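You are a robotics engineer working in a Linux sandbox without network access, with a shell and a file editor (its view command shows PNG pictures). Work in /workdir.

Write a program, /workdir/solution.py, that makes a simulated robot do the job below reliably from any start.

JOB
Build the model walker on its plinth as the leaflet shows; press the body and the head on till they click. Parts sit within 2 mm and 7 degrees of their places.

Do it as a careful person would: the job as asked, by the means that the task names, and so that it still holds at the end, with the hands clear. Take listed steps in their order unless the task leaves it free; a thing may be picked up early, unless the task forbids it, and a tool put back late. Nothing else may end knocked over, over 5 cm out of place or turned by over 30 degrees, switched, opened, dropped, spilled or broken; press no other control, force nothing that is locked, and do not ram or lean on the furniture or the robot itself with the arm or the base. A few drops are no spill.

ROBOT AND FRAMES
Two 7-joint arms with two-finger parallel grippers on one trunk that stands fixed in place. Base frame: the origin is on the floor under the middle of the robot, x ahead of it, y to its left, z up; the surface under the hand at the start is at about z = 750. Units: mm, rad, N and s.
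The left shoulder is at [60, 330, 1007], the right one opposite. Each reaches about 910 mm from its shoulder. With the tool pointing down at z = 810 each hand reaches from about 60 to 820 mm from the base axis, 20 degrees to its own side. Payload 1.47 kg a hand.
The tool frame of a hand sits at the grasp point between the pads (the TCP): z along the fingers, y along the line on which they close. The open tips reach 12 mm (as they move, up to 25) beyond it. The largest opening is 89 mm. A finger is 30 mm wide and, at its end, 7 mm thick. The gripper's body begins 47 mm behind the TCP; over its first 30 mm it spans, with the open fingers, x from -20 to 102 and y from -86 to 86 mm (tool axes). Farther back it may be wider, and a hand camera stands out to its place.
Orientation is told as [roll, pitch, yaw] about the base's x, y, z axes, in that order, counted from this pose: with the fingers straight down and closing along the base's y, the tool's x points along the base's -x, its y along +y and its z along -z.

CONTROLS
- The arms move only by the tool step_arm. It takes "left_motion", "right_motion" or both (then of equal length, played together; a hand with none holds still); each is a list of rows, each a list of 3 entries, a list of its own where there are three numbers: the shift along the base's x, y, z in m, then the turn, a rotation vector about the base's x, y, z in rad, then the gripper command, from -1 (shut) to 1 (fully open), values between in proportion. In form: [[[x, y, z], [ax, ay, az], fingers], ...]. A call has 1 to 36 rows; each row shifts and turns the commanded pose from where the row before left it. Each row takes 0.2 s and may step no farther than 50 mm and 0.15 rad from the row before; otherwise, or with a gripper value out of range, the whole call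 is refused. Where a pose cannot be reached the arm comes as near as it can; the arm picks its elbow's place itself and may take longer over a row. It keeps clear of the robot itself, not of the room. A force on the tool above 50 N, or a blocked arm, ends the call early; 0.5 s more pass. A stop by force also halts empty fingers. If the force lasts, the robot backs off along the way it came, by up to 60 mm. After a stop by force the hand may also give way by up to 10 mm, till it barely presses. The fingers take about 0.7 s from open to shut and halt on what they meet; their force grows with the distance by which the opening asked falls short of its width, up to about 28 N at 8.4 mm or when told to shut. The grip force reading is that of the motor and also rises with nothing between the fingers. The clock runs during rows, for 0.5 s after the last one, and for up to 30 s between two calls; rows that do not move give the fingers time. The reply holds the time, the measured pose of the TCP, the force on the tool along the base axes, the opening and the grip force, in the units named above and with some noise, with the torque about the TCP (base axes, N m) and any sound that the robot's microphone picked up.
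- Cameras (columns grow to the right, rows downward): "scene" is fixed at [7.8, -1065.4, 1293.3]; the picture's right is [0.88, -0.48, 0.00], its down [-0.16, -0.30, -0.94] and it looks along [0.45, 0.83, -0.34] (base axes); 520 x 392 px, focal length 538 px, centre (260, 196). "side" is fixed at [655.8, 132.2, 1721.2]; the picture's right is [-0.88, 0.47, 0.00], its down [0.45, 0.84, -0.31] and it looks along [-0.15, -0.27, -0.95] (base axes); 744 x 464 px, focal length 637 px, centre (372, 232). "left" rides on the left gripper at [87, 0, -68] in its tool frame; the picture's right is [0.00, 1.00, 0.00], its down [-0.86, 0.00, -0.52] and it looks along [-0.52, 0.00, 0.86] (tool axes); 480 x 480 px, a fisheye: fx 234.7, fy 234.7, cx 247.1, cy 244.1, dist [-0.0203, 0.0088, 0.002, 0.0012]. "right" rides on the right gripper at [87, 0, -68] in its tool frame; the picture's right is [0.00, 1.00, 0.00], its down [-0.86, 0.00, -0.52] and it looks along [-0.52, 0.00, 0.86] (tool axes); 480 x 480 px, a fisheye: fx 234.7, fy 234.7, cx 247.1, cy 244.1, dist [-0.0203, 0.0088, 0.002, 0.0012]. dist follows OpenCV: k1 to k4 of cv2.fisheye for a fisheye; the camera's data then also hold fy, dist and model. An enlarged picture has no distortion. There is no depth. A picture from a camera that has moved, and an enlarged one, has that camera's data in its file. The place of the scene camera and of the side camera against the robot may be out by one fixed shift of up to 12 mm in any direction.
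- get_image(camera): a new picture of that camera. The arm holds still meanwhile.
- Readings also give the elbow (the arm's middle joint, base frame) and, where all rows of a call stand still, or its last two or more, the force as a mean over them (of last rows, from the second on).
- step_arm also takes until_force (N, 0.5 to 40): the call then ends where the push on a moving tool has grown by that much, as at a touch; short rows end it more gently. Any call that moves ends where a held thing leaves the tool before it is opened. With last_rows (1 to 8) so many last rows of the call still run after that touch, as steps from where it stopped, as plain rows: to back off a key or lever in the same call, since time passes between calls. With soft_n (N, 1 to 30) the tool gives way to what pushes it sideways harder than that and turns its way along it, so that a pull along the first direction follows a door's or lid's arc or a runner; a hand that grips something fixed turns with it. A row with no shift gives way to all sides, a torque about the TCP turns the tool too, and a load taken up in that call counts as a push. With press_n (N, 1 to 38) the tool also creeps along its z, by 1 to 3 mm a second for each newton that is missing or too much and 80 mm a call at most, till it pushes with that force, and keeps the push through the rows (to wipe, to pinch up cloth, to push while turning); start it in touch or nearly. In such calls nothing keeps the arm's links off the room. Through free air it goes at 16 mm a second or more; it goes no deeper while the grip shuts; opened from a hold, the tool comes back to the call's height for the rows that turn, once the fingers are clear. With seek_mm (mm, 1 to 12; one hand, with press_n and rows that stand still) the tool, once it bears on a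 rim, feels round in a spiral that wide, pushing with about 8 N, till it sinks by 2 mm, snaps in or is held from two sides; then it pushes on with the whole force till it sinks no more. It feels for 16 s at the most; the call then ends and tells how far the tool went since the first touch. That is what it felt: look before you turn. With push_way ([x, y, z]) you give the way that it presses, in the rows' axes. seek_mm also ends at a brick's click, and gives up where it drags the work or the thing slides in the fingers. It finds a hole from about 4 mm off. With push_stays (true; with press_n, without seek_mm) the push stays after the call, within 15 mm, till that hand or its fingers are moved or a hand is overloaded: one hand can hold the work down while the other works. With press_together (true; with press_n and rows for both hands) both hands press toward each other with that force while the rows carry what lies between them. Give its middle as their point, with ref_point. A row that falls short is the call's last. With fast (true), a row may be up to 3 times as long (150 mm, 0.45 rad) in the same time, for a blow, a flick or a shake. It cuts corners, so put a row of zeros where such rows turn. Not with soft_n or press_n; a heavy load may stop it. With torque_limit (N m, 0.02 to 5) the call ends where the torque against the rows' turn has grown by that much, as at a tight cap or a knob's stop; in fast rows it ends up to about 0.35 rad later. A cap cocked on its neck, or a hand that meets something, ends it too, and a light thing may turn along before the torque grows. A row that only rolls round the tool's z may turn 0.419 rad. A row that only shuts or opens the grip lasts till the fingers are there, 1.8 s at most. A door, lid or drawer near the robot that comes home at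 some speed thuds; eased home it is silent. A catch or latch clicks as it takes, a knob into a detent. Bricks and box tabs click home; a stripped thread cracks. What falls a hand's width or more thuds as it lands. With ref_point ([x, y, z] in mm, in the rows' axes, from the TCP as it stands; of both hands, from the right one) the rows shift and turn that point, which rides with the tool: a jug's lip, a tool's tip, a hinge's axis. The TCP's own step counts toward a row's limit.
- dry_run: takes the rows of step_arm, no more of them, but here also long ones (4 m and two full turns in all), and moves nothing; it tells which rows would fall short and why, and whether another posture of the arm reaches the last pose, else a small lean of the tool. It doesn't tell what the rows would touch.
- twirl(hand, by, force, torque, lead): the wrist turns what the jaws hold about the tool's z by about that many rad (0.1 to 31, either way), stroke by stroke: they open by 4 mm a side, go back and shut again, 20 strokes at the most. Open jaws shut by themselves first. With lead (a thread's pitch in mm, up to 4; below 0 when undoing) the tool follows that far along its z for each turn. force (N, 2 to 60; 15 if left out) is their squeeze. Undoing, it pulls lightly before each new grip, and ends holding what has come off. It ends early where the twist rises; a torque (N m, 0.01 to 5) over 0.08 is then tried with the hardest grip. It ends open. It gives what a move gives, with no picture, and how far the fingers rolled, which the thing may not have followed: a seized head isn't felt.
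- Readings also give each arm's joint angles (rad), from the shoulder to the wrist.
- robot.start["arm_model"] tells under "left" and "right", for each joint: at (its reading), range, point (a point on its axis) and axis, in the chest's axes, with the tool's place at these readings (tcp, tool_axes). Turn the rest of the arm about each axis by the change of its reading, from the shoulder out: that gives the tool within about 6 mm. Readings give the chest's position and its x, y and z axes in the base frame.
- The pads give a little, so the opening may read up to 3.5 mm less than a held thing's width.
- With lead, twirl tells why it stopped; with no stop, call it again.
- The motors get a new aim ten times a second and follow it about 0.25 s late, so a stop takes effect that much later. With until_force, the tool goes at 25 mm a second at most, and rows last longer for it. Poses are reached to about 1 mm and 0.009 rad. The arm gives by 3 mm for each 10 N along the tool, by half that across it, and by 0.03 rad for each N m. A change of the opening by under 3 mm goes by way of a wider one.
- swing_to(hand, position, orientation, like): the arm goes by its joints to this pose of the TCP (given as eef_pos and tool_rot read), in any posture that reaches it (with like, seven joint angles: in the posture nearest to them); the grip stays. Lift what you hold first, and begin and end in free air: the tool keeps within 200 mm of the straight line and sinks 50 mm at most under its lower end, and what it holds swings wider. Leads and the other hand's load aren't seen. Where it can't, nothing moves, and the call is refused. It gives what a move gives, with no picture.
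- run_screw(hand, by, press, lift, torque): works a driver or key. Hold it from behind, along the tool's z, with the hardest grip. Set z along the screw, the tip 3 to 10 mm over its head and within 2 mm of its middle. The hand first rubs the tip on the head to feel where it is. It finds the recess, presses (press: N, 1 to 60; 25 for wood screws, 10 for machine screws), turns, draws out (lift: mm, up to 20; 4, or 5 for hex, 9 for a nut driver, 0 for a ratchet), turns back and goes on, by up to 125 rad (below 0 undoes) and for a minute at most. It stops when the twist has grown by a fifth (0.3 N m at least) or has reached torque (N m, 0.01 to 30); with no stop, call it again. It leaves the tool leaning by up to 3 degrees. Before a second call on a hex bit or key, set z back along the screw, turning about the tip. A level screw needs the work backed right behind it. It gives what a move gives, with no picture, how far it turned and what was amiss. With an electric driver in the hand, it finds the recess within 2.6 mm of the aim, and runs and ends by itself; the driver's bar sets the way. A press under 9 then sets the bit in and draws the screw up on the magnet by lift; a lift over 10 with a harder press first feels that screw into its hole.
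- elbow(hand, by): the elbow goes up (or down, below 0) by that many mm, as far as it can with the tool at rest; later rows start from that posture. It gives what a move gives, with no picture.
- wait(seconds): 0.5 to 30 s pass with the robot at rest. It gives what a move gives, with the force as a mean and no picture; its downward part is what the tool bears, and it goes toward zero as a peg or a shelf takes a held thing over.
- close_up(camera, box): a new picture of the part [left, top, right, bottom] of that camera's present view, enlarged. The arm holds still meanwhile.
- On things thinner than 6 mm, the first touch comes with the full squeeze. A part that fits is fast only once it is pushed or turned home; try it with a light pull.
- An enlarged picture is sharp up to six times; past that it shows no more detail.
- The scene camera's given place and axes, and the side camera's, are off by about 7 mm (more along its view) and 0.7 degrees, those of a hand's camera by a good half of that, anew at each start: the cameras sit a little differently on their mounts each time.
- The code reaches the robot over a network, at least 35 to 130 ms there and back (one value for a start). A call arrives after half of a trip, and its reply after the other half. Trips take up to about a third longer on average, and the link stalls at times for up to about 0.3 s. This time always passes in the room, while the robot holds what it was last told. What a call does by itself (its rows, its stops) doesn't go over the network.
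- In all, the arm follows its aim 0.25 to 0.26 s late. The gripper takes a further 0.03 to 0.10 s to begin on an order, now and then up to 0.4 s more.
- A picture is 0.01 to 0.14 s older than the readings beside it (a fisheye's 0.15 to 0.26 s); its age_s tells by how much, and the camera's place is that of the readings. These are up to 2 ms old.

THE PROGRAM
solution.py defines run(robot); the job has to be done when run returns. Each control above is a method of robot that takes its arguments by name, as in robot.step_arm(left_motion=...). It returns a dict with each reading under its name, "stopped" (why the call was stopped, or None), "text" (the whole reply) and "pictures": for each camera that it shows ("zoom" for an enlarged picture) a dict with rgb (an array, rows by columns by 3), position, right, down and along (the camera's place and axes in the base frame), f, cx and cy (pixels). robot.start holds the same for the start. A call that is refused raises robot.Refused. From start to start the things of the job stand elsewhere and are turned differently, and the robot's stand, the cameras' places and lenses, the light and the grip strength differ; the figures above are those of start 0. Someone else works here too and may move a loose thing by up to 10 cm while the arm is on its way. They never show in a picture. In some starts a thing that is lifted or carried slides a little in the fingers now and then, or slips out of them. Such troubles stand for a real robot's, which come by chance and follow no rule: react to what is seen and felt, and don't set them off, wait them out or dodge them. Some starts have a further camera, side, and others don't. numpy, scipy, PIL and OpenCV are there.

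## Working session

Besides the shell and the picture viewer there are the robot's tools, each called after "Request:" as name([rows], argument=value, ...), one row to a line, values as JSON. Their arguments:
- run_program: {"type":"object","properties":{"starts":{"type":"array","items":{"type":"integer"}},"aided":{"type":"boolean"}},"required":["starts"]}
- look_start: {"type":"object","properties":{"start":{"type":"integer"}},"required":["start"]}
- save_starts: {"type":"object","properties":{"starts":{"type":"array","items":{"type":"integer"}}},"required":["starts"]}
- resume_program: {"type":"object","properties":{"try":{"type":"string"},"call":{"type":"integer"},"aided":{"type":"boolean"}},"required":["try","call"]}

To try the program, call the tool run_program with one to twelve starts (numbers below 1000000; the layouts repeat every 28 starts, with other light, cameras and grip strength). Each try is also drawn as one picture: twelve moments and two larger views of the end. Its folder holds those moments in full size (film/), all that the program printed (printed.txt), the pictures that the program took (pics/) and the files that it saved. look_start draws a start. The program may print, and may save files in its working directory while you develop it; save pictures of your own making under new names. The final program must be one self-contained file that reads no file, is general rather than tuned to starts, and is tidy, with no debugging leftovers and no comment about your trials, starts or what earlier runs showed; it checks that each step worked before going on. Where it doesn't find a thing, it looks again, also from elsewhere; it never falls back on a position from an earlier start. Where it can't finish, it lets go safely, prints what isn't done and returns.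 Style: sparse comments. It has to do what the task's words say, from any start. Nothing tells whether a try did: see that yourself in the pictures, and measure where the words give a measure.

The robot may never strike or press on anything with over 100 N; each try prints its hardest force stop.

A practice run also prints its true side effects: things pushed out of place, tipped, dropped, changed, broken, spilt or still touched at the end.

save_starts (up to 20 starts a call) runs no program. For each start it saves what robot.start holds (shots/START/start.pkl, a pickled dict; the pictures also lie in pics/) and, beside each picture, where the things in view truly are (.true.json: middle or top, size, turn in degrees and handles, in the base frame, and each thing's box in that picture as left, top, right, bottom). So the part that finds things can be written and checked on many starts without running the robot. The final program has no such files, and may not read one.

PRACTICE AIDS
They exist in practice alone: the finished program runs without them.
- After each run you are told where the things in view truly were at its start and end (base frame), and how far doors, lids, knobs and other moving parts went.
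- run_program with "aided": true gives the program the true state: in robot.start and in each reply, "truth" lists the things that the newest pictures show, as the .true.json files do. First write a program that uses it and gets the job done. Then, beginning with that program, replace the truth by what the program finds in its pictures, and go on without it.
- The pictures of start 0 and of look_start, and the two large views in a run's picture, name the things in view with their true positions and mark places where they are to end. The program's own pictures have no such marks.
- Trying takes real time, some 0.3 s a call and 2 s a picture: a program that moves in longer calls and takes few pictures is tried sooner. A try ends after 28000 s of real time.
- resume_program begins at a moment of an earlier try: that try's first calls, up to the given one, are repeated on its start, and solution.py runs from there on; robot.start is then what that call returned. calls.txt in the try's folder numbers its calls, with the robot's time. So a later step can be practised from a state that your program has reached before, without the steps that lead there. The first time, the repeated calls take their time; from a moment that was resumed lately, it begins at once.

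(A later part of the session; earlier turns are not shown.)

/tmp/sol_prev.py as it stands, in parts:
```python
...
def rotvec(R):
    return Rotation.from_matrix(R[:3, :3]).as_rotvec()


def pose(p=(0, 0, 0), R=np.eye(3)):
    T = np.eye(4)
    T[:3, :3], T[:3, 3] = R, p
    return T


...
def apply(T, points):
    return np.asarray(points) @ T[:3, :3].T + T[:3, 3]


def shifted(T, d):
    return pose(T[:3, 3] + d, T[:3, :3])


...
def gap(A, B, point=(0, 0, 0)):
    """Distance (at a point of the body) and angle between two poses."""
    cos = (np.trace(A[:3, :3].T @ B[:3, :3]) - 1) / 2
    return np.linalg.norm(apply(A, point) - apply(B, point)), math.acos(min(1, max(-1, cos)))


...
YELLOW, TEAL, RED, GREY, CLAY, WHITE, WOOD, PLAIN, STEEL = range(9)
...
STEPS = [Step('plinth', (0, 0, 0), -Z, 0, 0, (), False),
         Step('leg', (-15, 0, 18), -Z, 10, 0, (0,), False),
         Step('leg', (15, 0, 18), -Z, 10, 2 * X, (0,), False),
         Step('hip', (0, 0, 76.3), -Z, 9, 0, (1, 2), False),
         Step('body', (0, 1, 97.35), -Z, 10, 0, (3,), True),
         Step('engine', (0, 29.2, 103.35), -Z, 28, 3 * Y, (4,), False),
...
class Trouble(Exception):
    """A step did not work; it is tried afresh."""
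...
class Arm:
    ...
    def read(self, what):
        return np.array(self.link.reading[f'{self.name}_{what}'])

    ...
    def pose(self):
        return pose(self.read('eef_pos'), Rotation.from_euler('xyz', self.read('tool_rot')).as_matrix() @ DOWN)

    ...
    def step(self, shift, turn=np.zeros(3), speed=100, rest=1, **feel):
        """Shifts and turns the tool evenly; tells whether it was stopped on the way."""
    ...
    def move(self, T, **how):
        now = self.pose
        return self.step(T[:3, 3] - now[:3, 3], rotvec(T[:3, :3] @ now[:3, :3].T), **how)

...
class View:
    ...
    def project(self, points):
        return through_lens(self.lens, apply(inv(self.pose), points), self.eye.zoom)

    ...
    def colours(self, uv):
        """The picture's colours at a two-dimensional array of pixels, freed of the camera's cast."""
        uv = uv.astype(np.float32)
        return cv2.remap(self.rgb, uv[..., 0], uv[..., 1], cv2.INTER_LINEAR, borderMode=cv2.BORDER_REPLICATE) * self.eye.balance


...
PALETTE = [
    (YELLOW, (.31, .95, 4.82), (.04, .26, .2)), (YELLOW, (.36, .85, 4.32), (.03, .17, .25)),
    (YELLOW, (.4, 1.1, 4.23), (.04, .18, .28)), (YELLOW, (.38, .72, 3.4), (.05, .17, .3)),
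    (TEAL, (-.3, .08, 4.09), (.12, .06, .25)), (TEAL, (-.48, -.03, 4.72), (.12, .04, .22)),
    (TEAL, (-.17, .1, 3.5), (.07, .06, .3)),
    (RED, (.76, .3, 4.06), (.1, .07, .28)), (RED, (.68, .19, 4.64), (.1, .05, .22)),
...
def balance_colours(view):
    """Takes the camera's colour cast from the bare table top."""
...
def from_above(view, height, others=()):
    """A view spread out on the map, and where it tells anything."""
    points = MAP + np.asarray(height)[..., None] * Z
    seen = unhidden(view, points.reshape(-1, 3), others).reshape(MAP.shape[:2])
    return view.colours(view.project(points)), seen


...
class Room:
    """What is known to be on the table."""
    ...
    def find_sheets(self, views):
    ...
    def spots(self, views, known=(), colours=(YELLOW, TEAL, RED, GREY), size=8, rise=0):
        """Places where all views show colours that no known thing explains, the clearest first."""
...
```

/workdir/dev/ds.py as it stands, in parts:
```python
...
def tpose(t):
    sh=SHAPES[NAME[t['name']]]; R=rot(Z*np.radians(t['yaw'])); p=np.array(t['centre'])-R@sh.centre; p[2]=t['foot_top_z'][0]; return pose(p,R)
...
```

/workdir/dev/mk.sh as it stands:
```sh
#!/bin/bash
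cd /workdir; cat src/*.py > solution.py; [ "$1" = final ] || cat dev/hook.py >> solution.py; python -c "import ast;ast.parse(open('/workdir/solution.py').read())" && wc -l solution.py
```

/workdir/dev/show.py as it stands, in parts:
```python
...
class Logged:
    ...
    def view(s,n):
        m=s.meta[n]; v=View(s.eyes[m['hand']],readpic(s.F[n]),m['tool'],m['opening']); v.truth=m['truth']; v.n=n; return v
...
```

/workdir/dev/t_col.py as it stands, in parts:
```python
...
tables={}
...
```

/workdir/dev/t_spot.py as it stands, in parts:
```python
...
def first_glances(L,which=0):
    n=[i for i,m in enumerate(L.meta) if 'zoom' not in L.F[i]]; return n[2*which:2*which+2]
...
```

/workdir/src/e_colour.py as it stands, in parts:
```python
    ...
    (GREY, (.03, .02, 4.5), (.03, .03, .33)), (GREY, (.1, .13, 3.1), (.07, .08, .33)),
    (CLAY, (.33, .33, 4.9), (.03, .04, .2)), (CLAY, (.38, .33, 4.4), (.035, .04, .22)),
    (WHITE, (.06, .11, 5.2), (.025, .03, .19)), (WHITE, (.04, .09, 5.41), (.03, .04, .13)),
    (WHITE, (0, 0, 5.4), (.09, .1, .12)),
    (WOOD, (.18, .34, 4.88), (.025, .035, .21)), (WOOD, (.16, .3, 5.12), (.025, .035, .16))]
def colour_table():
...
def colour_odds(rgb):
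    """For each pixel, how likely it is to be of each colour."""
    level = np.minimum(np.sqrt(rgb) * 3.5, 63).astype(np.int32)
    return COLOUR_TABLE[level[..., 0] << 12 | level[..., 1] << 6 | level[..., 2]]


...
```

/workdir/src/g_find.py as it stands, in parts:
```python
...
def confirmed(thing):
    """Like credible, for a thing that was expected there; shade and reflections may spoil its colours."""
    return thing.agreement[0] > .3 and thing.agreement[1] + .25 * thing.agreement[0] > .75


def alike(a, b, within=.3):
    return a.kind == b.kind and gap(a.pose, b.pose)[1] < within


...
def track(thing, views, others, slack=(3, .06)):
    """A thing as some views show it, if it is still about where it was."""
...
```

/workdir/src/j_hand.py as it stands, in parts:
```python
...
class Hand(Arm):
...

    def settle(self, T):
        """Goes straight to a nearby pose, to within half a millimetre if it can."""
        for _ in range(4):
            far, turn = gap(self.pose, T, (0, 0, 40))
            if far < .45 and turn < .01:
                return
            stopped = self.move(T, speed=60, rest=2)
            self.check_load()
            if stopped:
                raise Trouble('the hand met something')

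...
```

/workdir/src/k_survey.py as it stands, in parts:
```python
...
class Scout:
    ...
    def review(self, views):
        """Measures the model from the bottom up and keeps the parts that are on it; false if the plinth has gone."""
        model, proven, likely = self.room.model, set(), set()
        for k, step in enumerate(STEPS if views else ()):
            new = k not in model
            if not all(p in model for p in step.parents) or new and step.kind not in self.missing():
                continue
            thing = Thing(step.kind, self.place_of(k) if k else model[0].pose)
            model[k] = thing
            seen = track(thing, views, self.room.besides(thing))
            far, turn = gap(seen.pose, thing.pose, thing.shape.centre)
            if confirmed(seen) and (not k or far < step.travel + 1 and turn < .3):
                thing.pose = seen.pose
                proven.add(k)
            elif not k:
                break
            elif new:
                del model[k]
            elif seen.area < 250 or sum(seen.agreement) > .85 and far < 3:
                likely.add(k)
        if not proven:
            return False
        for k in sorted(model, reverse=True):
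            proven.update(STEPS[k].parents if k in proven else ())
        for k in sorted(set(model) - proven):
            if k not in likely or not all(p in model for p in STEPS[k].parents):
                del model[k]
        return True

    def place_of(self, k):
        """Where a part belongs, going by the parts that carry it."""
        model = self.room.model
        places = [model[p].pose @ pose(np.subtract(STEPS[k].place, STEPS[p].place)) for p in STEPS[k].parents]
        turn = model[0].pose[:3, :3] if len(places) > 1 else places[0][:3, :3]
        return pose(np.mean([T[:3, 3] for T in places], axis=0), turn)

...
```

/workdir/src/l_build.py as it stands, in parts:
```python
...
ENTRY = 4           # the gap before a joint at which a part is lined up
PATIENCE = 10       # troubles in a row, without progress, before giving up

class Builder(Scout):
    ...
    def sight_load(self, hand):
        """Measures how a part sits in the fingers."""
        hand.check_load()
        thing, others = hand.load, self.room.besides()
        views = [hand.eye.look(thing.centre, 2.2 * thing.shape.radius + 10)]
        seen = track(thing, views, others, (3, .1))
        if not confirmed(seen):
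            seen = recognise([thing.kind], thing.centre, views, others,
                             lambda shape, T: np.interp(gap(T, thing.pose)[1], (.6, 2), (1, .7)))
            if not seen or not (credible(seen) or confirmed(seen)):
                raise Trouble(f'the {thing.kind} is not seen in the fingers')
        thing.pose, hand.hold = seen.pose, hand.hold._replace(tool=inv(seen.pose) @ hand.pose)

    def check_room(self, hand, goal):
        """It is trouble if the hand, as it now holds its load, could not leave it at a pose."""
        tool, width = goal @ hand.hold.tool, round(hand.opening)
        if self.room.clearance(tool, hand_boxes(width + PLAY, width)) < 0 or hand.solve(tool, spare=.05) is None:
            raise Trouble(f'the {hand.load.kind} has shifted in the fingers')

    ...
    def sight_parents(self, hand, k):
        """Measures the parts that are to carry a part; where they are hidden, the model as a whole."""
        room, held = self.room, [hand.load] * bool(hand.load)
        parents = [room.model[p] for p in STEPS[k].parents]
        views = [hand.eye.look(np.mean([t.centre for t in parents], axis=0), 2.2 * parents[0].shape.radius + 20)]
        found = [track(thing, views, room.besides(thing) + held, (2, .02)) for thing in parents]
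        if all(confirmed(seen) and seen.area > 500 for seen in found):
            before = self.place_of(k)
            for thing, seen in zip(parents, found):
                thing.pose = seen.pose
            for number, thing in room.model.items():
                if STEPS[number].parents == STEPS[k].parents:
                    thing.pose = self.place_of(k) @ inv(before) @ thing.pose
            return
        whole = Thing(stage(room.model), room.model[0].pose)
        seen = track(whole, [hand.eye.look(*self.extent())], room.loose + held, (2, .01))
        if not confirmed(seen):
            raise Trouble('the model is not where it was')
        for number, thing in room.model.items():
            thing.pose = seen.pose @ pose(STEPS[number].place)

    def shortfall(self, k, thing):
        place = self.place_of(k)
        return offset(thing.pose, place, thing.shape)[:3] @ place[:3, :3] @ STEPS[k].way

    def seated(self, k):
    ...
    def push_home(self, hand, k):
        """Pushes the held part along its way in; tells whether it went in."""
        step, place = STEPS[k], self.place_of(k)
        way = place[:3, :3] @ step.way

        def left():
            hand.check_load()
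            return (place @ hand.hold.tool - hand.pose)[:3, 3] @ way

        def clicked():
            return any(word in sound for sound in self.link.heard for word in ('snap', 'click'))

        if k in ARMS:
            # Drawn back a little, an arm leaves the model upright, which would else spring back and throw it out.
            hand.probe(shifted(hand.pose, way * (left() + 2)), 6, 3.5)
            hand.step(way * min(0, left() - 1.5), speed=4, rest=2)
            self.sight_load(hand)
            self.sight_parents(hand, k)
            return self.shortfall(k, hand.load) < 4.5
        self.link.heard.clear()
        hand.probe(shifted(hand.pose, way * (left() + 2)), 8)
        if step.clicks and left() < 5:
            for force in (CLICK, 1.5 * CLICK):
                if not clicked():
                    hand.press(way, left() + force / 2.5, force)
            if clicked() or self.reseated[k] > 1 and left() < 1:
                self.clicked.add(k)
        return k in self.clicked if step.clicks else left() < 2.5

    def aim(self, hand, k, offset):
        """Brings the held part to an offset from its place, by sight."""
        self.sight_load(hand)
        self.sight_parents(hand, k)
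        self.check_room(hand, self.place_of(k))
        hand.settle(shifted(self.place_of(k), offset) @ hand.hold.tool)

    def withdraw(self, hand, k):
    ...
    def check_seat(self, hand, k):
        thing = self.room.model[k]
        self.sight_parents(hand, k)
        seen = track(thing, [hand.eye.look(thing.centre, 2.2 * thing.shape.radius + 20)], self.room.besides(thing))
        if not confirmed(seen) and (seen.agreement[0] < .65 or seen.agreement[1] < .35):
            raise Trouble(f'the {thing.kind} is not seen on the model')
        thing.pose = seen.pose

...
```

```bash
cd /workdir; python dev/t_spot.py 023_start62:0 023_start62:1 023_start59:0 2>&1 | tail -3; python dev/t_spot.py 023_start62:0 023_start62:1 022_start59:0; cat > /tmp/g.py <<'EOF'
exec(open('/workdir/dev/t_spot.py').read().split("if __name__=='__main__':\n  rows")[0])
for d in sorted(glob.glob('/workdir/runs/02[1-3]*')):
    L=Logged(d); V=[L.view(n) for n in first_glances(L,0)]
    t=[x for v in V for x in v.truth if x['name']=='display plinth'][0]
    for v in V:
        balance_colours(v); T=tpose(t); P=apply(T,np.array([[x,y,18.] for x in range(-48,49,6) for y in range(-33,10,6)])); c=v.colours(v.project(P)[None])[0]
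        F=np.log(c+10); print(d[-7:],v.eye.arm.name,np.median(c/v.eye.balance,0).round(),np.median(np.c_[F[:,0]-F[:,1],F[:,1]-F[:,2],F.mean(1)],0).round(2),colour_odds(c).mean(0)[:7].round(2))
EOF
python /tmp/g.py
```

```text
                                      ~~~~~~^^^^^
  File "<string>", line 5, in __init__
FileNotFoundError: [Errno 2] No such file or directory: '/workdir/runs/023_start59/dev.pkl'
start29 left [181. 133. 101.] [0.3  0.29 5.13] [0.04 0.01 0.02 0.03 0.84 0.   0.06]
start29 right [207. 152. 114.] [0.31 0.33 5.08] [0.03 0.02 0.01 0.05 0.81 0.03 0.05]
start30 left [210. 151. 101.] [0.29 0.31 5.22] [0.04 0.   0.   0.03 0.81 0.01 0.11]
start30 right [250. 192. 137.] [0.27 0.32 5.19] [0.08 0.   0.   0.03 0.57 0.01 0.3 ]
start56 left [208. 148. 100.] [0.3  0.3  5.11] [0.04 0.   0.   0.04 0.84 0.01 0.08]
start56 right [209. 153. 106.] [0.31 0.33 5.05] [0.03 0.   0.   0.02 0.93 0.   0.03]
start59 left [246. 190. 144.] [0.24 0.28 5.12] [0.04 0.   0.   0.01 0.39 0.   0.56]
start59 right [232. 188. 148.] [0.26 0.29 5.11] [0.04 0.01 0.   0.04 0.57 0.03 0.31]
start60 left [204. 147. 105.] [0.3  0.3  5.02] [0.03 0.03 0.02 0.03 0.77 0.03 0.09]
start60 right [222. 162. 114.] [0.33 0.34 4.99] [0.02 0.   0.   0.02 0.92 0.03 0.01]
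start62 left [234. 194. 146.] [0.2  0.26 5.17] [0.03 0.   0.01 0.02 0.15 0.01 0.78]
start62 right [254. 203. 149.] [0.23 0.29 5.13] [0.04 0.   0.01 0.02 0.31 0.   0.62]
start63 left [222. 154. 103.] [0.29 0.32 5.09] [0.04 0.   0.   0.02 0.83 0.01 0.11]
start63 right [208. 145.  98.] [0.31 0.31 5.04] [0.03 0.03 0.03 0.04 0.82 0.01 0.05]
start64 left [238. 173. 126.] [0.27 0.29 5.23] [0.07 0.   0.01 0.06 0.54 0.01 0.31]
start64 right [254. 195. 142.] [0.22 0.31 5.19] [0.06 0.   0.01 0.03 0.26 0.01 0.64]
start66 left [202. 144. 101.] [0.3  0.32 5.06] [0.03 0.   0.   0.05 0.84 0.02 0.06]
start66 right [208. 157. 113.] [0.3  0.32 4.98] [0.03 0.   0.   0.25 0.65 0.   0.07]
start67 left [228. 178. 138.] [0.24 0.29 5.22] [0.04 0.   0.   0.01 0.4  0.06 0.47]
start67 right [224. 175. 137.] [0.26 0.32 5.15] [0.05 0.   0.   0.01 0.53 0.   0.4 ]
```

View /tmp/v.png

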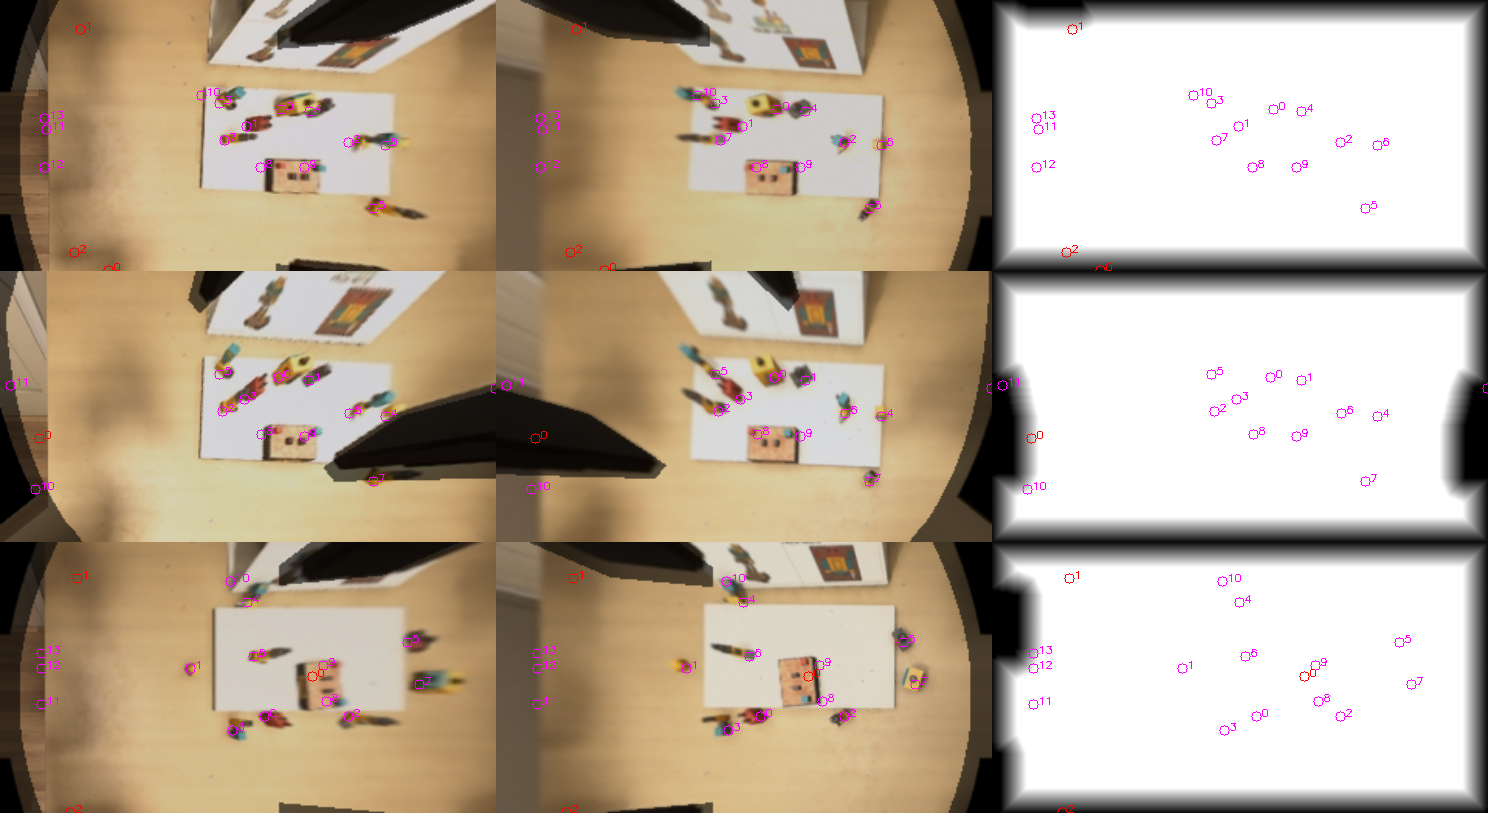

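```bash
cd /workdir; cat > /tmp/g.py <<'EOF'
exec(open('/workdir/dev/t_spot.py').read().split("if __name__=='__main__':\n  rows")[0])
base=list(PALETTE); tables={}
for n,extra in dict(base=[],a=[(CLAY,(.25,.29,5.15),(.035,.03,.13))],b=[(CLAY,(.235,.275,5.17),(.03,.03,.1))]).items(): PALETTE=base+extra; tables[n]=colour_table()
for d in sorted(glob.glob('/workdir/runs/02[1-3]*')+glob.glob('/workdir/runs/019*')):
    try: L=Logged(d)
    except Exception: continue
    V=[L.view(n) for n in first_glances(L,0)]
    t=[x for v in V for x in v.truth if x['name']=='display plinth'][0]
    for v in V: balance_colours(v)
    room=Room(); room.find_sheets(V); o=d[-7:]
    for n,tb in tables.items():
        COLOUR_TABLE=tb; C=room.spots(V,colours=(CLAY,),size=24); dist=np.linalg.norm((C-t['centre'])[:,:2],axis=1)
        T=tpose(t); P=apply(T,np.array([[x,y,18.] for x in range(-48,49,6) for y in range(-33,10,6)]))
        cl=[colour_odds(v.colours(v.project(P)[None])[0])[:,CLAY].mean() for v in V]
        wood=np.mean([colour_odds(from_above(v,750)[0][20:120,60:-60])[...,CLAY].mean() for v in V])
        o+=' | %s rank %s d %s of %d clay %.2f %.2f bg %.3f'%(n,dist.argmin() if len(C) else '-',int(dist.min()) if len(C) else '-',len(C),*cl,wood)
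    print(o)
EOF
python /tmp/g.py; cat > /tmp/variants.py <<'EOF'
variants['a']=[(CLAY,(.25,.29,5.15),(.035,.03,.13))]
variants['b']=[(CLAY,(.235,.275,5.17),(.03,.03,.1))]
EOF
python dev/t_col.py 023_start62 023_start64 > /tmp/o1 & python dev/t_col.py 023_start67 021_start30; wait; cat /tmp/o1
```

```text
start29 | base rank 0 d 13 of 1 clay 0.84 0.80 bg 0.026 | a rank 0 d 14 of 1 clay 0.90 0.85 bg 0.076 | b rank 0 d 14 of 1 clay 0.90 0.85 bg 0.087
start30 | base rank 0 d 4 of 1 clay 0.79 0.60 bg 0.022 | a rank 0 d 7 of 1 clay 0.93 0.85 bg 0.073 | b rank 0 d 3 of 1 clay 0.92 0.84 bg 0.083
start34 | base rank 0 d 4 of 1 clay 0.81 0.70 bg 0.025 | a rank 0 d 1 of 1 clay 0.93 0.81 bg 0.066 | b rank 0 d 1 of 1 clay 0.92 0.82 bg 0.076
start35 | base rank 0 d 9 of 1 clay 0.85 0.79 bg 0.025 | a rank 0 d 9 of 1 clay 0.93 0.87 bg 0.083 | b rank 0 d 9 of 1 clay 0.92 0.87 bg 0.097
start29 | base rank 0 d 11 of 1 clay 0.84 0.81 bg 0.026 | a rank 0 d 14 of 1 clay 0.90 0.86 bg 0.084 | b rank 0 d 14 of 1 clay 0.89 0.86 bg 0.097
start30 | base rank 0 d 9 of 1 clay 0.81 0.57 bg 0.021 | a rank 0 d 5 of 1 clay 0.94 0.83 bg 0.062 | b rank 0 d 5 of 1 clay 0.93 0.82 bg 0.069
start56 | base rank 0 d 6 of 1 clay 0.84 0.93 bg 0.029 | a rank 0 d 3 of 1 clay 0.93 0.95 bg 0.070 | b rank 0 d 3 of 1 clay 0.93 0.94 bg 0.081
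start59 | base rank 0 d 25 of 6 clay 0.39 0.57 bg 0.019 | a rank 0 d 12 of 5 clay 0.77 0.84 bg 0.088 | b rank 0 d 12 of 6 clay 0.81 0.86 bg 0.100
start60 | base rank 0 d 12 of 4 clay 0.77 0.92 bg 0.028 | a rank 0 d 10 of 4 clay 0.85 0.92 bg 0.080 | b rank 0 d 10 of 5 clay 0.84 0.92 bg 0.088
start62 | base rank 0 d 511 of 5 clay 0.15 0.31 bg 0.013 | a rank 0 d 13 of 7 clay 0.41 0.69 bg 0.075 | b rank 0 d 9 of 7 clay 0.49 0.73 bg 0.084
start63 | base rank 0 d 5 of 1 clay 0.83 0.82 bg 0.025 | a rank 0 d 5 of 1 clay 0.90 0.86 bg 0.072 | b rank 0 d 5 of 1 clay 0.91 0.86 bg 0.081
start64 | base rank 0 d 27 of 1 clay 0.54 0.26 bg 0.018 | a rank 0 d 13 of 1 clay 0.81 0.65 bg 0.059 | b rank 0 d 13 of 1 clay 0.81 0.68 bg 0.065
start66 | base rank 0 d 9 of 4 clay 0.84 0.65 bg 0.028 | a rank 0 d 9 of 3 clay 0.90 0.69 bg 0.070 | b rank 0 d 9 of 3 clay 0.89 0.68 bg 0.078
start67 | base rank 0 d 16 of 1 clay 0.40 0.53 bg 0.019 | a rank 0 d 7 of 1 clay 0.76 0.84 bg 0.061 | b rank 0 d 6 of 1 clay 0.78 0.84 bg 0.065
023_start67 base mean 0.796 p5 0.64 <.5: 1 wrong -0.486 | a mean 0.797 p5 0.64 <.5: 1 wrong -0.482 | b mean 0.797 p5 0.64 <.5: 1 wrong -0.483
021_start30 base mean 0.771 p5 0.50 <.5: 8 wrong -0.525 | a mean 0.774 p5 0.50 <.5: 8 wrong -0.524 | b mean 0.773 p5 0.50 <.5: 8 wrong -0.524
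023_start62 base mean 0.776 p5 0.58 <.5: 4 wrong -0.497 | a mean 0.776 p5 0.58 <.5: 4 wrong -0.493 | b mean 0.776 p5 0.58 <.5: 4 wrong -0.493
023_start64 base mean 0.798 p5 0.62 <.5: 1 wrong -0.532 | a mean 0.800 p5 0.62 <.5: 1 wrong -0.525 | b mean 0.800 p5 0.62 <.5: 1 wrong -0.525
```

```bash
cd /workdir; python - <<'EOF'
def sub(p,a,b):
    s=open(p).read(); assert s.count(a)==1,(p,a,s.count(a)); open(p,'w').write(s.replace(a,b))
sub('src/e_colour.py',"""(CLAY, (.38, .33, 4.4), (.035, .04, .22)),
""","""(CLAY, (.38, .33, 4.4), (.035, .04, .22)),
    (CLAY, (.25, .29, 5.15), (.035, .03, .13)),
""")
sub('src/j_hand.py','''    def settle(self, T):
        """Goes straight to a nearby pose, to within half a millimetre if it can."""
        for _ in range(4):
            far, turn = gap(self.pose, T, (0, 0, 40))
            if far < .45 and turn < .01:
                return
            stopped = self.move(T, speed=60, rest=2)
''','''    def settle(self, T, way):
        """Goes straight to a nearby pose. The joints move in small jumps, so it steers by the mean of several stops."""
        goal = self.pose[:3, 3]
        for n, short in enumerate((3, 2, 1, 0), 1):
            now, before, goal = self.pose, goal, T[:3, 3] - short * way
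            shift = goal - before + (before - now[:3, 3]) / n
            stopped = self.step(shift, rotvec(T[:3, :3] @ now[:3, :3].T) / n, speed=60, rest=2)
''')
sub('src/l_build.py',"""        hand.settle(shifted(self.place_of(k), offset) @ hand.hold.tool)
""","""        place = self.place_of(k)
        hand.settle(shifted(place, offset) @ hand.hold.tool, place[:3, :3] @ STEPS[k].way)
""")
sub('src/l_build.py',"""        self.check_room(hand, self.place_of(k))
        place = self.place_of(k)
""","""        place = self.place_of(k)
        self.check_room(hand, place)
""")
sub('src/l_build.py',"""            hand.step(way * min(0, left() - 1.5), speed=4, rest=2)
            self.sight_load(hand)
            self.sight_parents(hand, k)
            return self.shortfall(k, hand.load) < 4.5
""","""            hand.step(way * min(0, left() - EASED), speed=4, rest=2)
            self.sight_load(hand)
            self.sight_parents(hand, k)
            if self.shortfall(k, hand.load) > 4.5:
                return False
            for _ in range(3):
                if abs(left() - EASED) > .7:
                    hand.step(way * .8 * (left() - EASED), speed=4, rest=2)
            return True
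""")
sub('src/l_build.py',"""PATIENCE = 10 ""","""EASED = 1.5         # how far short of its place an arm is let go
PATIENCE = 10 """)
sub('src/l_build.py',"""        seen = track(thing, views, others, (3, .1))
        if not confirmed(seen):
""","""        seen = track(thing, views, others, (3, .1))
        if not confirmed(seen) and not unmoved(thing, seen):
""")
sub('src/l_build.py',"""        if not confirmed(seen) and (seen.agreement[0] < .65 or seen.agreement[1] < .35):
""","""        if not confirmed(seen) and not unmoved(thing, seen):
""")
sub('src/l_build.py',"""        if all(confirmed(seen) and seen.area > 500 for seen in found):
""","""        if all(confirmed(seen) and (seen.area > 500 or unmoved(thing, seen, 1.2, .015)) for thing, seen in zip(parents, found)):
""")
sub('src/k_survey.py',"""            elif seen.area < 250 or sum(seen.agreement) > .85 and far < 3:
""","""            elif seen.area < 250 or unmoved(thing, seen):
""")
sub('src/g_find.py','''def alike(a, b''','''def unmoved(thing, seen, shift=3, turn=.15):
    """Whether a poor view at least bears out that a thing has stayed where it was."""
    return sum(seen.agreement) > .8 and np.less(gap(thing.pose, seen.pose, thing.shape.centre), (shift, turn)).all()


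def alike(a, b''')
EOF
grep -n "check_seat" -A3 runs/02[1-3]*/log.txt | grep -E "track" | grep DOUBT | sed -E 's/ +/ /g' | cut -c1-150 | head -30
```

```text
runs/021_start29/log.txt-80- 217 c147 #39 track leg [425 -64 802] ag 57/81 DOUBT moved 0.6/0.2 err [1.4 -0.4 0.8] yaw -0.7 tilt 0.3/0 v [56] 0.1s
runs/021_start29/log.txt-99- 256 c176 #49 track hip [441 -61 843] ag 0/0 DOUBT moved 0.0/0.0 err [0.8 0.6 2.3] yaw 0.2 tilt 0.2/0 v [66] 0.4s
runs/021_start30/log.txt-93- 258 c170 #44 track hip [574 20 851] ag 55/83 DOUBT moved 1.0/3.8 err [-0.1 0.6 0.9] yaw -0.2 tilt 3.0/0 v [61] 0.1s
runs/022_start56/log.txt-107- 338 c188 #57 track hip [563 66 849] ag -13/64 DOUBT moved 2.9/0.2 err [0.8 -1.0 -0.8] yaw -0.4 tilt 0.2/0 v [75] 0.6s
runs/022_start56/log.txt-215- 596 c353 #109 track head [561 67 911] ag 84/40 DOUBT moved 1.8/0.6 err [1.1 -0.8 -0.0] yaw 0.2 tilt 0.7/1 v [123] 0.4s
runs/022_start59/log.txt-98- 262 c170 #46 track hip [440 -146 841] ag -1/71 DOUBT moved 2.1/0.1 err [-0.5 1.0 -0.4] yaw 0.1 tilt 0.3/0 v [63] 0.5s
runs/023_start62/log.txt-140- 414 c237 #89 track hip [499 -90 847] ag 28/42 DOUBT moved 3.8/2.9 err [0.0 0.1 -2.7] yaw -0.3 tilt 2.7/0 v [118] 0.4s
runs/023_start62/log.txt-158- 453 c263 #98 track body [503 -91 882] ag -37/74 DOUBT moved 0.9/0.5 err [1.0 -1.3 -0.4] yaw 0.4 tilt 0.4/0 v [127] 0.9s
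runs/023_start62/log.txt-397- 1013 c618 #254 track claw [489 -61 870] ag 53/65 DOUBT moved 2.1/3.9 err [0.3 -1.1 -0.8] yaw -0.1 tilt 4.1/4 v [304] 0.5
runs/023_start62/log.txt-418- 1049 c647 #262 track body [501 -91 881] ag -3/59 DOUBT moved 0.8/0.4 err [-0.5 -1.3 -0.6] yaw 0.2 tilt 0.3/0 v [312] 0.7
runs/023_start62/log.txt-420- 1049 c649 #264 track head [500 -91 910] ag -3/64 DOUBT moved 2.3/0.6 err [-1.8 -1.1 -1.4] yaw 0.1 tilt 0.5/1 v [314] 0.4
runs/023_start63/log.txt-103- 266 c169 #44 track leg [409 63 800] ag 41/72 DOUBT moved 1.0/0.8 err [-0.5 0.9 -0.5] yaw -0.3 tilt 0.7/0 v [65] 0.1s
runs/023_start63/log.txt-170- 389 c253 #71 track hip [422 54 840] ag -14/76 DOUBT moved 1.5/0.1 err [0.0 0.6 -0.6] yaw -0.1 tilt 0.3/0 v [92] 0.4s
runs/023_start63/log.txt-209- 472 c313 #92 track claw [445 42 863] ag -17/13 DOUBT moved 10.2/8.1 err [-36.2 4.9 83.0] yaw 172.5 tilt 5.3/105 v [113] 
runs/023_start64/log.txt-103- 302 c181 #54 track hip [393 7 840] ag 54/68 DOUBT moved 1.4/0.6 err [0.1 -0.4 -0.8] yaw -0.2 tilt 0.2/0 v [74] 0.1s
runs/023_start66/log.txt-103- 280 c181 #47 track hip [430 164 839] ag 0/71 DOUBT moved 2.6/0.2 err [-0.2 -0.5 -2.4] yaw -0.5 tilt 0.5/0 v [64] 0.4s
runs/023_start67/log.txt-107- 304 c182 #55 track hip [523 90 850] ag 12/75 DOUBT moved 2.1/0.1 err [-2.1 -0.6 -0.2] yaw -0.2 tilt 0.2/0 v [72] 0.4s
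```

```bash
cd /workdir; sed -i 's/if not confirmed(seen) and not unmoved(thing, seen):\n            raise/XX/' src/l_build.py; python - <<'EOF'
p='/workdir/src/l_build.py'; s=open(p).read()
a="""        if not confirmed(seen) and not unmoved(thing, seen):
            raise Trouble(f'the {thing.kind} is not seen on the model')"""
assert a in s; open(p,'w').write(s.replace(a,a.replace('unmoved(thing, seen)','unmoved(thing, seen, 4)')))
EOF
dev/mk.sh; ls dev/resume.pkl; cp -r src bak/src_026
```

```text
2180 solution.py
ls: cannot access 'dev/resume.pkl': No such file or directory
```

Request:
run_program(starts=[88,61,65,68,69,70], aided=true)

```text
start 88: the program ran to its end; ended at 728 s after 422 calls; force stops 0; side effects: none; picture: runs/026_start88/film.png
truly, at the start (base frame, mm): display plinth middle [538.0, -260.0, 773.0], turned -12.0 degrees; walker leg middle [729.0, -194.0, 792.0], turned 62.0 degrees; walker leg middle [667.0, -359.0, 783.0], turned -95.0 degrees; walker hip block middle [547.0, -40.0, 770.0], turned -105.0 degrees; engine pack middle [841.0, -6.0, 778.0], turned 41.0 degrees; claw arm middle [754.0, 131.0, 784.0], turned -79.0 degrees; drill arm middle [540.0, 28.0, 761.0], turned -1.0 degrees; walker body middle [591.0, 114.0, 785.0], turned 52.0 degrees; walker head middle [672.0, -267.0, 769.0], turned -105.0 degrees; cream project board middle [694.0, -73.0, 754.0], turned -91.0 degrees
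truly, at the end (base frame, mm): display plinth middle [464.0, -138.0, 766.0], turned -12.0 degrees; walker leg middle [448.0, -139.0, 801.0], turned -12.0 degrees; walker leg middle [477.0, -146.0, 801.0], turned -12.0 degrees; walker hip block middle [463.0, -139.0, 841.0], turned -12.0 degrees; engine pack middle [469.0, -109.0, 876.0], turned -12.0 degrees; claw arm middle [432.0, -143.0, 862.0], turned -12.0 degrees; drill arm middle [489.0, -156.0, 862.0], turned -12.0 degrees; walker body middle [464.0, -136.0, 873.0], turned -12.0 degrees; walker head middle [464.0, -137.0, 902.0], turned -12.0 degrees
Taking stock, as the plinth has left the fingers.
Taking stock, as the swing was stopped: stopped (right hand): the held thing left the tool; the commanded pose is now the measured one.
The walker is built.

start 61: the program ran to its end; ended at 536 s after 342 calls; force stops 0; side effects: none; picture: runs/026_start61/film.png
truly, at the start (base frame, mm): display plinth middle [678.0, -55.0, 775.0], turned 36.0 degrees; walker leg middle [620.0, 271.0, 792.0], turned -139.0 degrees; walker leg middle [769.0, 210.0, 792.0], turned 92.0 degrees; walker hip block middle [519.0, 139.0, 771.0], turned -172.0 degrees; engine pack middle [494.0, 82.0, 773.0], turned 70.0 degrees; claw arm middle [771.0, -153.0, 784.0], turned 96.0 degrees; drill arm middle [617.0, -220.0, 775.0], turned 121.0 degrees; walker body middle [714.0, 298.0, 782.0], turned -17.0 degrees; walker head middle [688.0, 225.0, 769.0], turned -101.0 degrees; cream project board middle [664.0, 39.0, 754.0], turned -90.0 degrees
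truly, at the end (base frame, mm): display plinth middle [585.0, -5.0, 775.0], turned 36.0 degrees; walker leg middle [576.0, -18.0, 810.0], turned 36.0 degrees; walker leg middle [601.0, 0.0, 810.0], turned 36.0 degrees; walker hip block middle [587.0, -6.0, 850.0], turned 36.0 degrees; engine pack middle [569.0, 19.0, 885.0], turned 36.0 degrees; claw arm middle [569.0, -33.0, 871.0], turned 37.0 degrees; drill arm middle [626.0, 82.0, 777.0], turned -61.0 degrees; walker body middle [585.0, -4.0, 882.0], turned 36.0 degrees; walker head middle [688.0, 225.0, 769.0], turned -101.0 degrees
Taking stock, as the drill is not seen on the model.
Taking stock, as there is no way to take the drill.
Taking stock, as there is no way to take the drill.
Taking stock, as there is no way to take the drill.
Taking stock, as there is no way to take the drill.
Taking stock, as there is no way to take the drill.
Taking stock, as there is no way to take the drill.
Taking stock, as there is no way to take the drill.
Taking stock, as there is no way to take the drill.
dev stop

start 65: the program ran to its end; ended at 649 s after 401 calls; force stops 0; side effects: none; picture: runs/026_start65/film.png
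truly, at the start (base frame, mm): display plinth middle [738.0, -108.0, 775.0], turned -171.0 degrees; walker leg middle [648.0, 133.0, 792.0], turned -108.0 degrees; walker leg middle [676.0, -207.0, 792.0], turned 80.0 degrees; walker hip block middle [694.0, -17.0, 774.0], turned -170.0 degrees; engine pack middle [560.0, 211.0, 782.0], turned 177.0 degrees; claw arm middle [619.0, 90.0, 784.0], turned -91.0 degrees; drill arm middle [628.0, -136.0, 784.0], turned 171.0 degrees; walker body middle [765.0, 203.0, 785.0], turned -12.0 degrees; walker head middle [690.0, 200.0, 769.0], turned 65.0 degrees; cream project board middle [656.0, 3.0, 754.0], turned -94.0 degrees
truly, at the end (base frame, mm): display plinth middle [573.0, -4.0, 775.0], turned -170.0 degrees; walker leg middle [587.0, 3.0, 810.0], turned -170.0 degrees; walker leg middle [557.0, -2.0, 810.0], turned -170.0 degrees; walker hip block middle [572.0, -2.0, 850.0], turned -170.0 degrees; engine pack middle [578.0, -33.0, 886.0], turned -170.0 degrees; claw arm middle [600.0, 13.0, 871.0], turned -170.0 degrees; drill arm middle [542.0, 4.0, 871.0], turned -170.0 degrees; walker body middle [573.0, -5.0, 882.0], turned -170.0 degrees; walker head middle [573.0, -5.0, 911.0], turned -171.0 degrees
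The walker is built.

start 68: the program ran to its end; ended at 612 s after 385 calls; force stops 0; side effects: none; picture: runs/026_start68/film.png
truly, at the start (base frame, mm): display plinth middle [510.0, 192.0, 775.0], turned 171.0 degrees; walker leg middle [497.0, -32.0, 792.0], turned 30.0 degrees; walker leg middle [685.0, -27.0, 792.0], turned 37.0 degrees; walker hip block middle [626.0, -116.0, 774.0], turned 141.0 degrees; engine pack middle [520.0, 276.0, 782.0], turned 113.0 degrees; claw arm middle [434.0, 9.0, 775.0], turned 163.0 degrees; drill arm middle [471.0, -237.0, 775.0], turned -98.0 degrees; walker body middle [557.0, -142.0, 785.0], turned -90.0 degrees; walker head middle [494.0, -107.0, 769.0], turned 104.0 degrees; cream project board middle [607.0, 36.0, 754.0], turned -90.0 degrees
truly, at the end (base frame, mm): display plinth middle [535.0, 91.0, 775.0], turned 171.0 degrees; walker leg middle [550.0, 94.0, 810.0], turned 171.0 degrees; walker leg middle [521.0, 98.0, 810.0], turned 171.0 degrees; walker hip block middle [535.0, 93.0, 850.0], turned 171.0 degrees; engine pack middle [531.0, 62.0, 885.0], turned 171.0 degrees; claw arm middle [567.0, 99.0, 871.0], turned 171.0 degrees; drill arm middle [509.0, 109.0, 871.0], turned 171.0 degrees; walker body middle [535.0, 90.0, 882.0], turned 171.0 degrees; walker head middle [535.0, 90.0, 911.0], turned 171.0 degrees
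Taking stock, as the fingers did not close on the drill as planned.
The walker is built.

start 69: the program ran to its end; ended at 551 s after 355 calls; force stops 0; side effects: none; picture: runs/026_start69/film.png
truly, at the start (base frame, mm): display plinth middle [464.0, 277.0, 773.0], turned 15.0 degrees; walker leg middle [459.0, -34.0, 783.0], turned -38.0 degrees; walker leg middle [578.0, -183.0, 792.0], turned -21.0 degrees; walker hip block middle [686.0, -197.0, 773.0], turned 113.0 degrees; engine pack middle [739.0, 205.0, 782.0], turned -130.0 degrees; claw arm middle [410.0, 176.0, 775.0], turned -101.0 degrees; drill arm middle [563.0, 161.0, 784.0], turned -132.0 degrees; walker body middle [713.0, -52.0, 785.0], turned -64.0 degrees; walker head middle [727.0, 77.0, 769.0], turned -51.0 degrees
truly, at the end (base frame, mm): display plinth middle [573.0, 19.0, 775.0], turned 15.0 degrees; walker leg middle [559.0, 10.0, 810.0], turned 15.0 degrees; walker leg middle [589.0, 18.0, 810.0], turned 15.0 degrees; walker hip block middle [573.0, 17.0, 850.0], turned 15.0 degrees; engine pack middle [565.0, 47.0, 885.0], turned 15.0 degrees; claw arm middle [547.0, -1.0, 871.0], turned 15.0 degrees; drill arm middle [604.0, 14.0, 871.0], turned 15.0 degrees; walker body middle [572.0, 20.0, 882.0], turned 15.0 degrees; walker head middle [572.0, 20.0, 911.0], turned 15.0 degrees
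The walker is built.

start 70: the program ran to its end; ended at 570 s after 354 calls; force stops 0; side effects: none; picture: runs/026_start70/film.png
truly, at the start (base frame, mm): display plinth middle [570.0, -48.0, 775.0], turned -134.0 degrees; walker leg middle [536.0, 136.0, 792.0], turned 9.0 degrees; walker leg middle [648.0, 184.0, 792.0], turned 50.0 degrees; walker hip block middle [755.0, -202.0, 774.0], turned -155.0 degrees; engine pack middle [512.0, 88.0, 778.0], turned -178.0 degrees; claw arm middle [721.0, -94.0, 784.0], turned 44.0 degrees; drill arm middle [679.0, -206.0, 784.0], turned 169.0 degrees; walker body middle [742.0, 151.0, 785.0], turned 148.0 degrees; walker head middle [789.0, -128.0, 769.0], turned 87.0 degrees; cream project board middle [661.0, 3.0, 754.0], turned -90.0 degrees
truly, at the end (base frame, mm): display plinth middle [571.0, -48.0, 775.0], turned -134.0 degrees; walker leg middle [557.0, -55.0, 810.0], turned -134.0 degrees; walker leg middle [578.0, -34.0, 810.0], turned -134.0 degrees; walker hip block middle [570.0, -46.0, 850.0], turned -134.0 degrees; engine pack middle [592.0, -68.0, 885.0], turned -134.0 degrees; claw arm middle [583.0, -18.0, 871.0], turned -134.0 degrees; drill arm middle [541.0, -59.0, 871.0], turned -134.0 degrees; walker body middle [572.0, -48.0, 882.0], turned -134.0 degrees; walker head middle [571.0, -48.0, 911.0], turned -134.0 degrees
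The walker is built.
```

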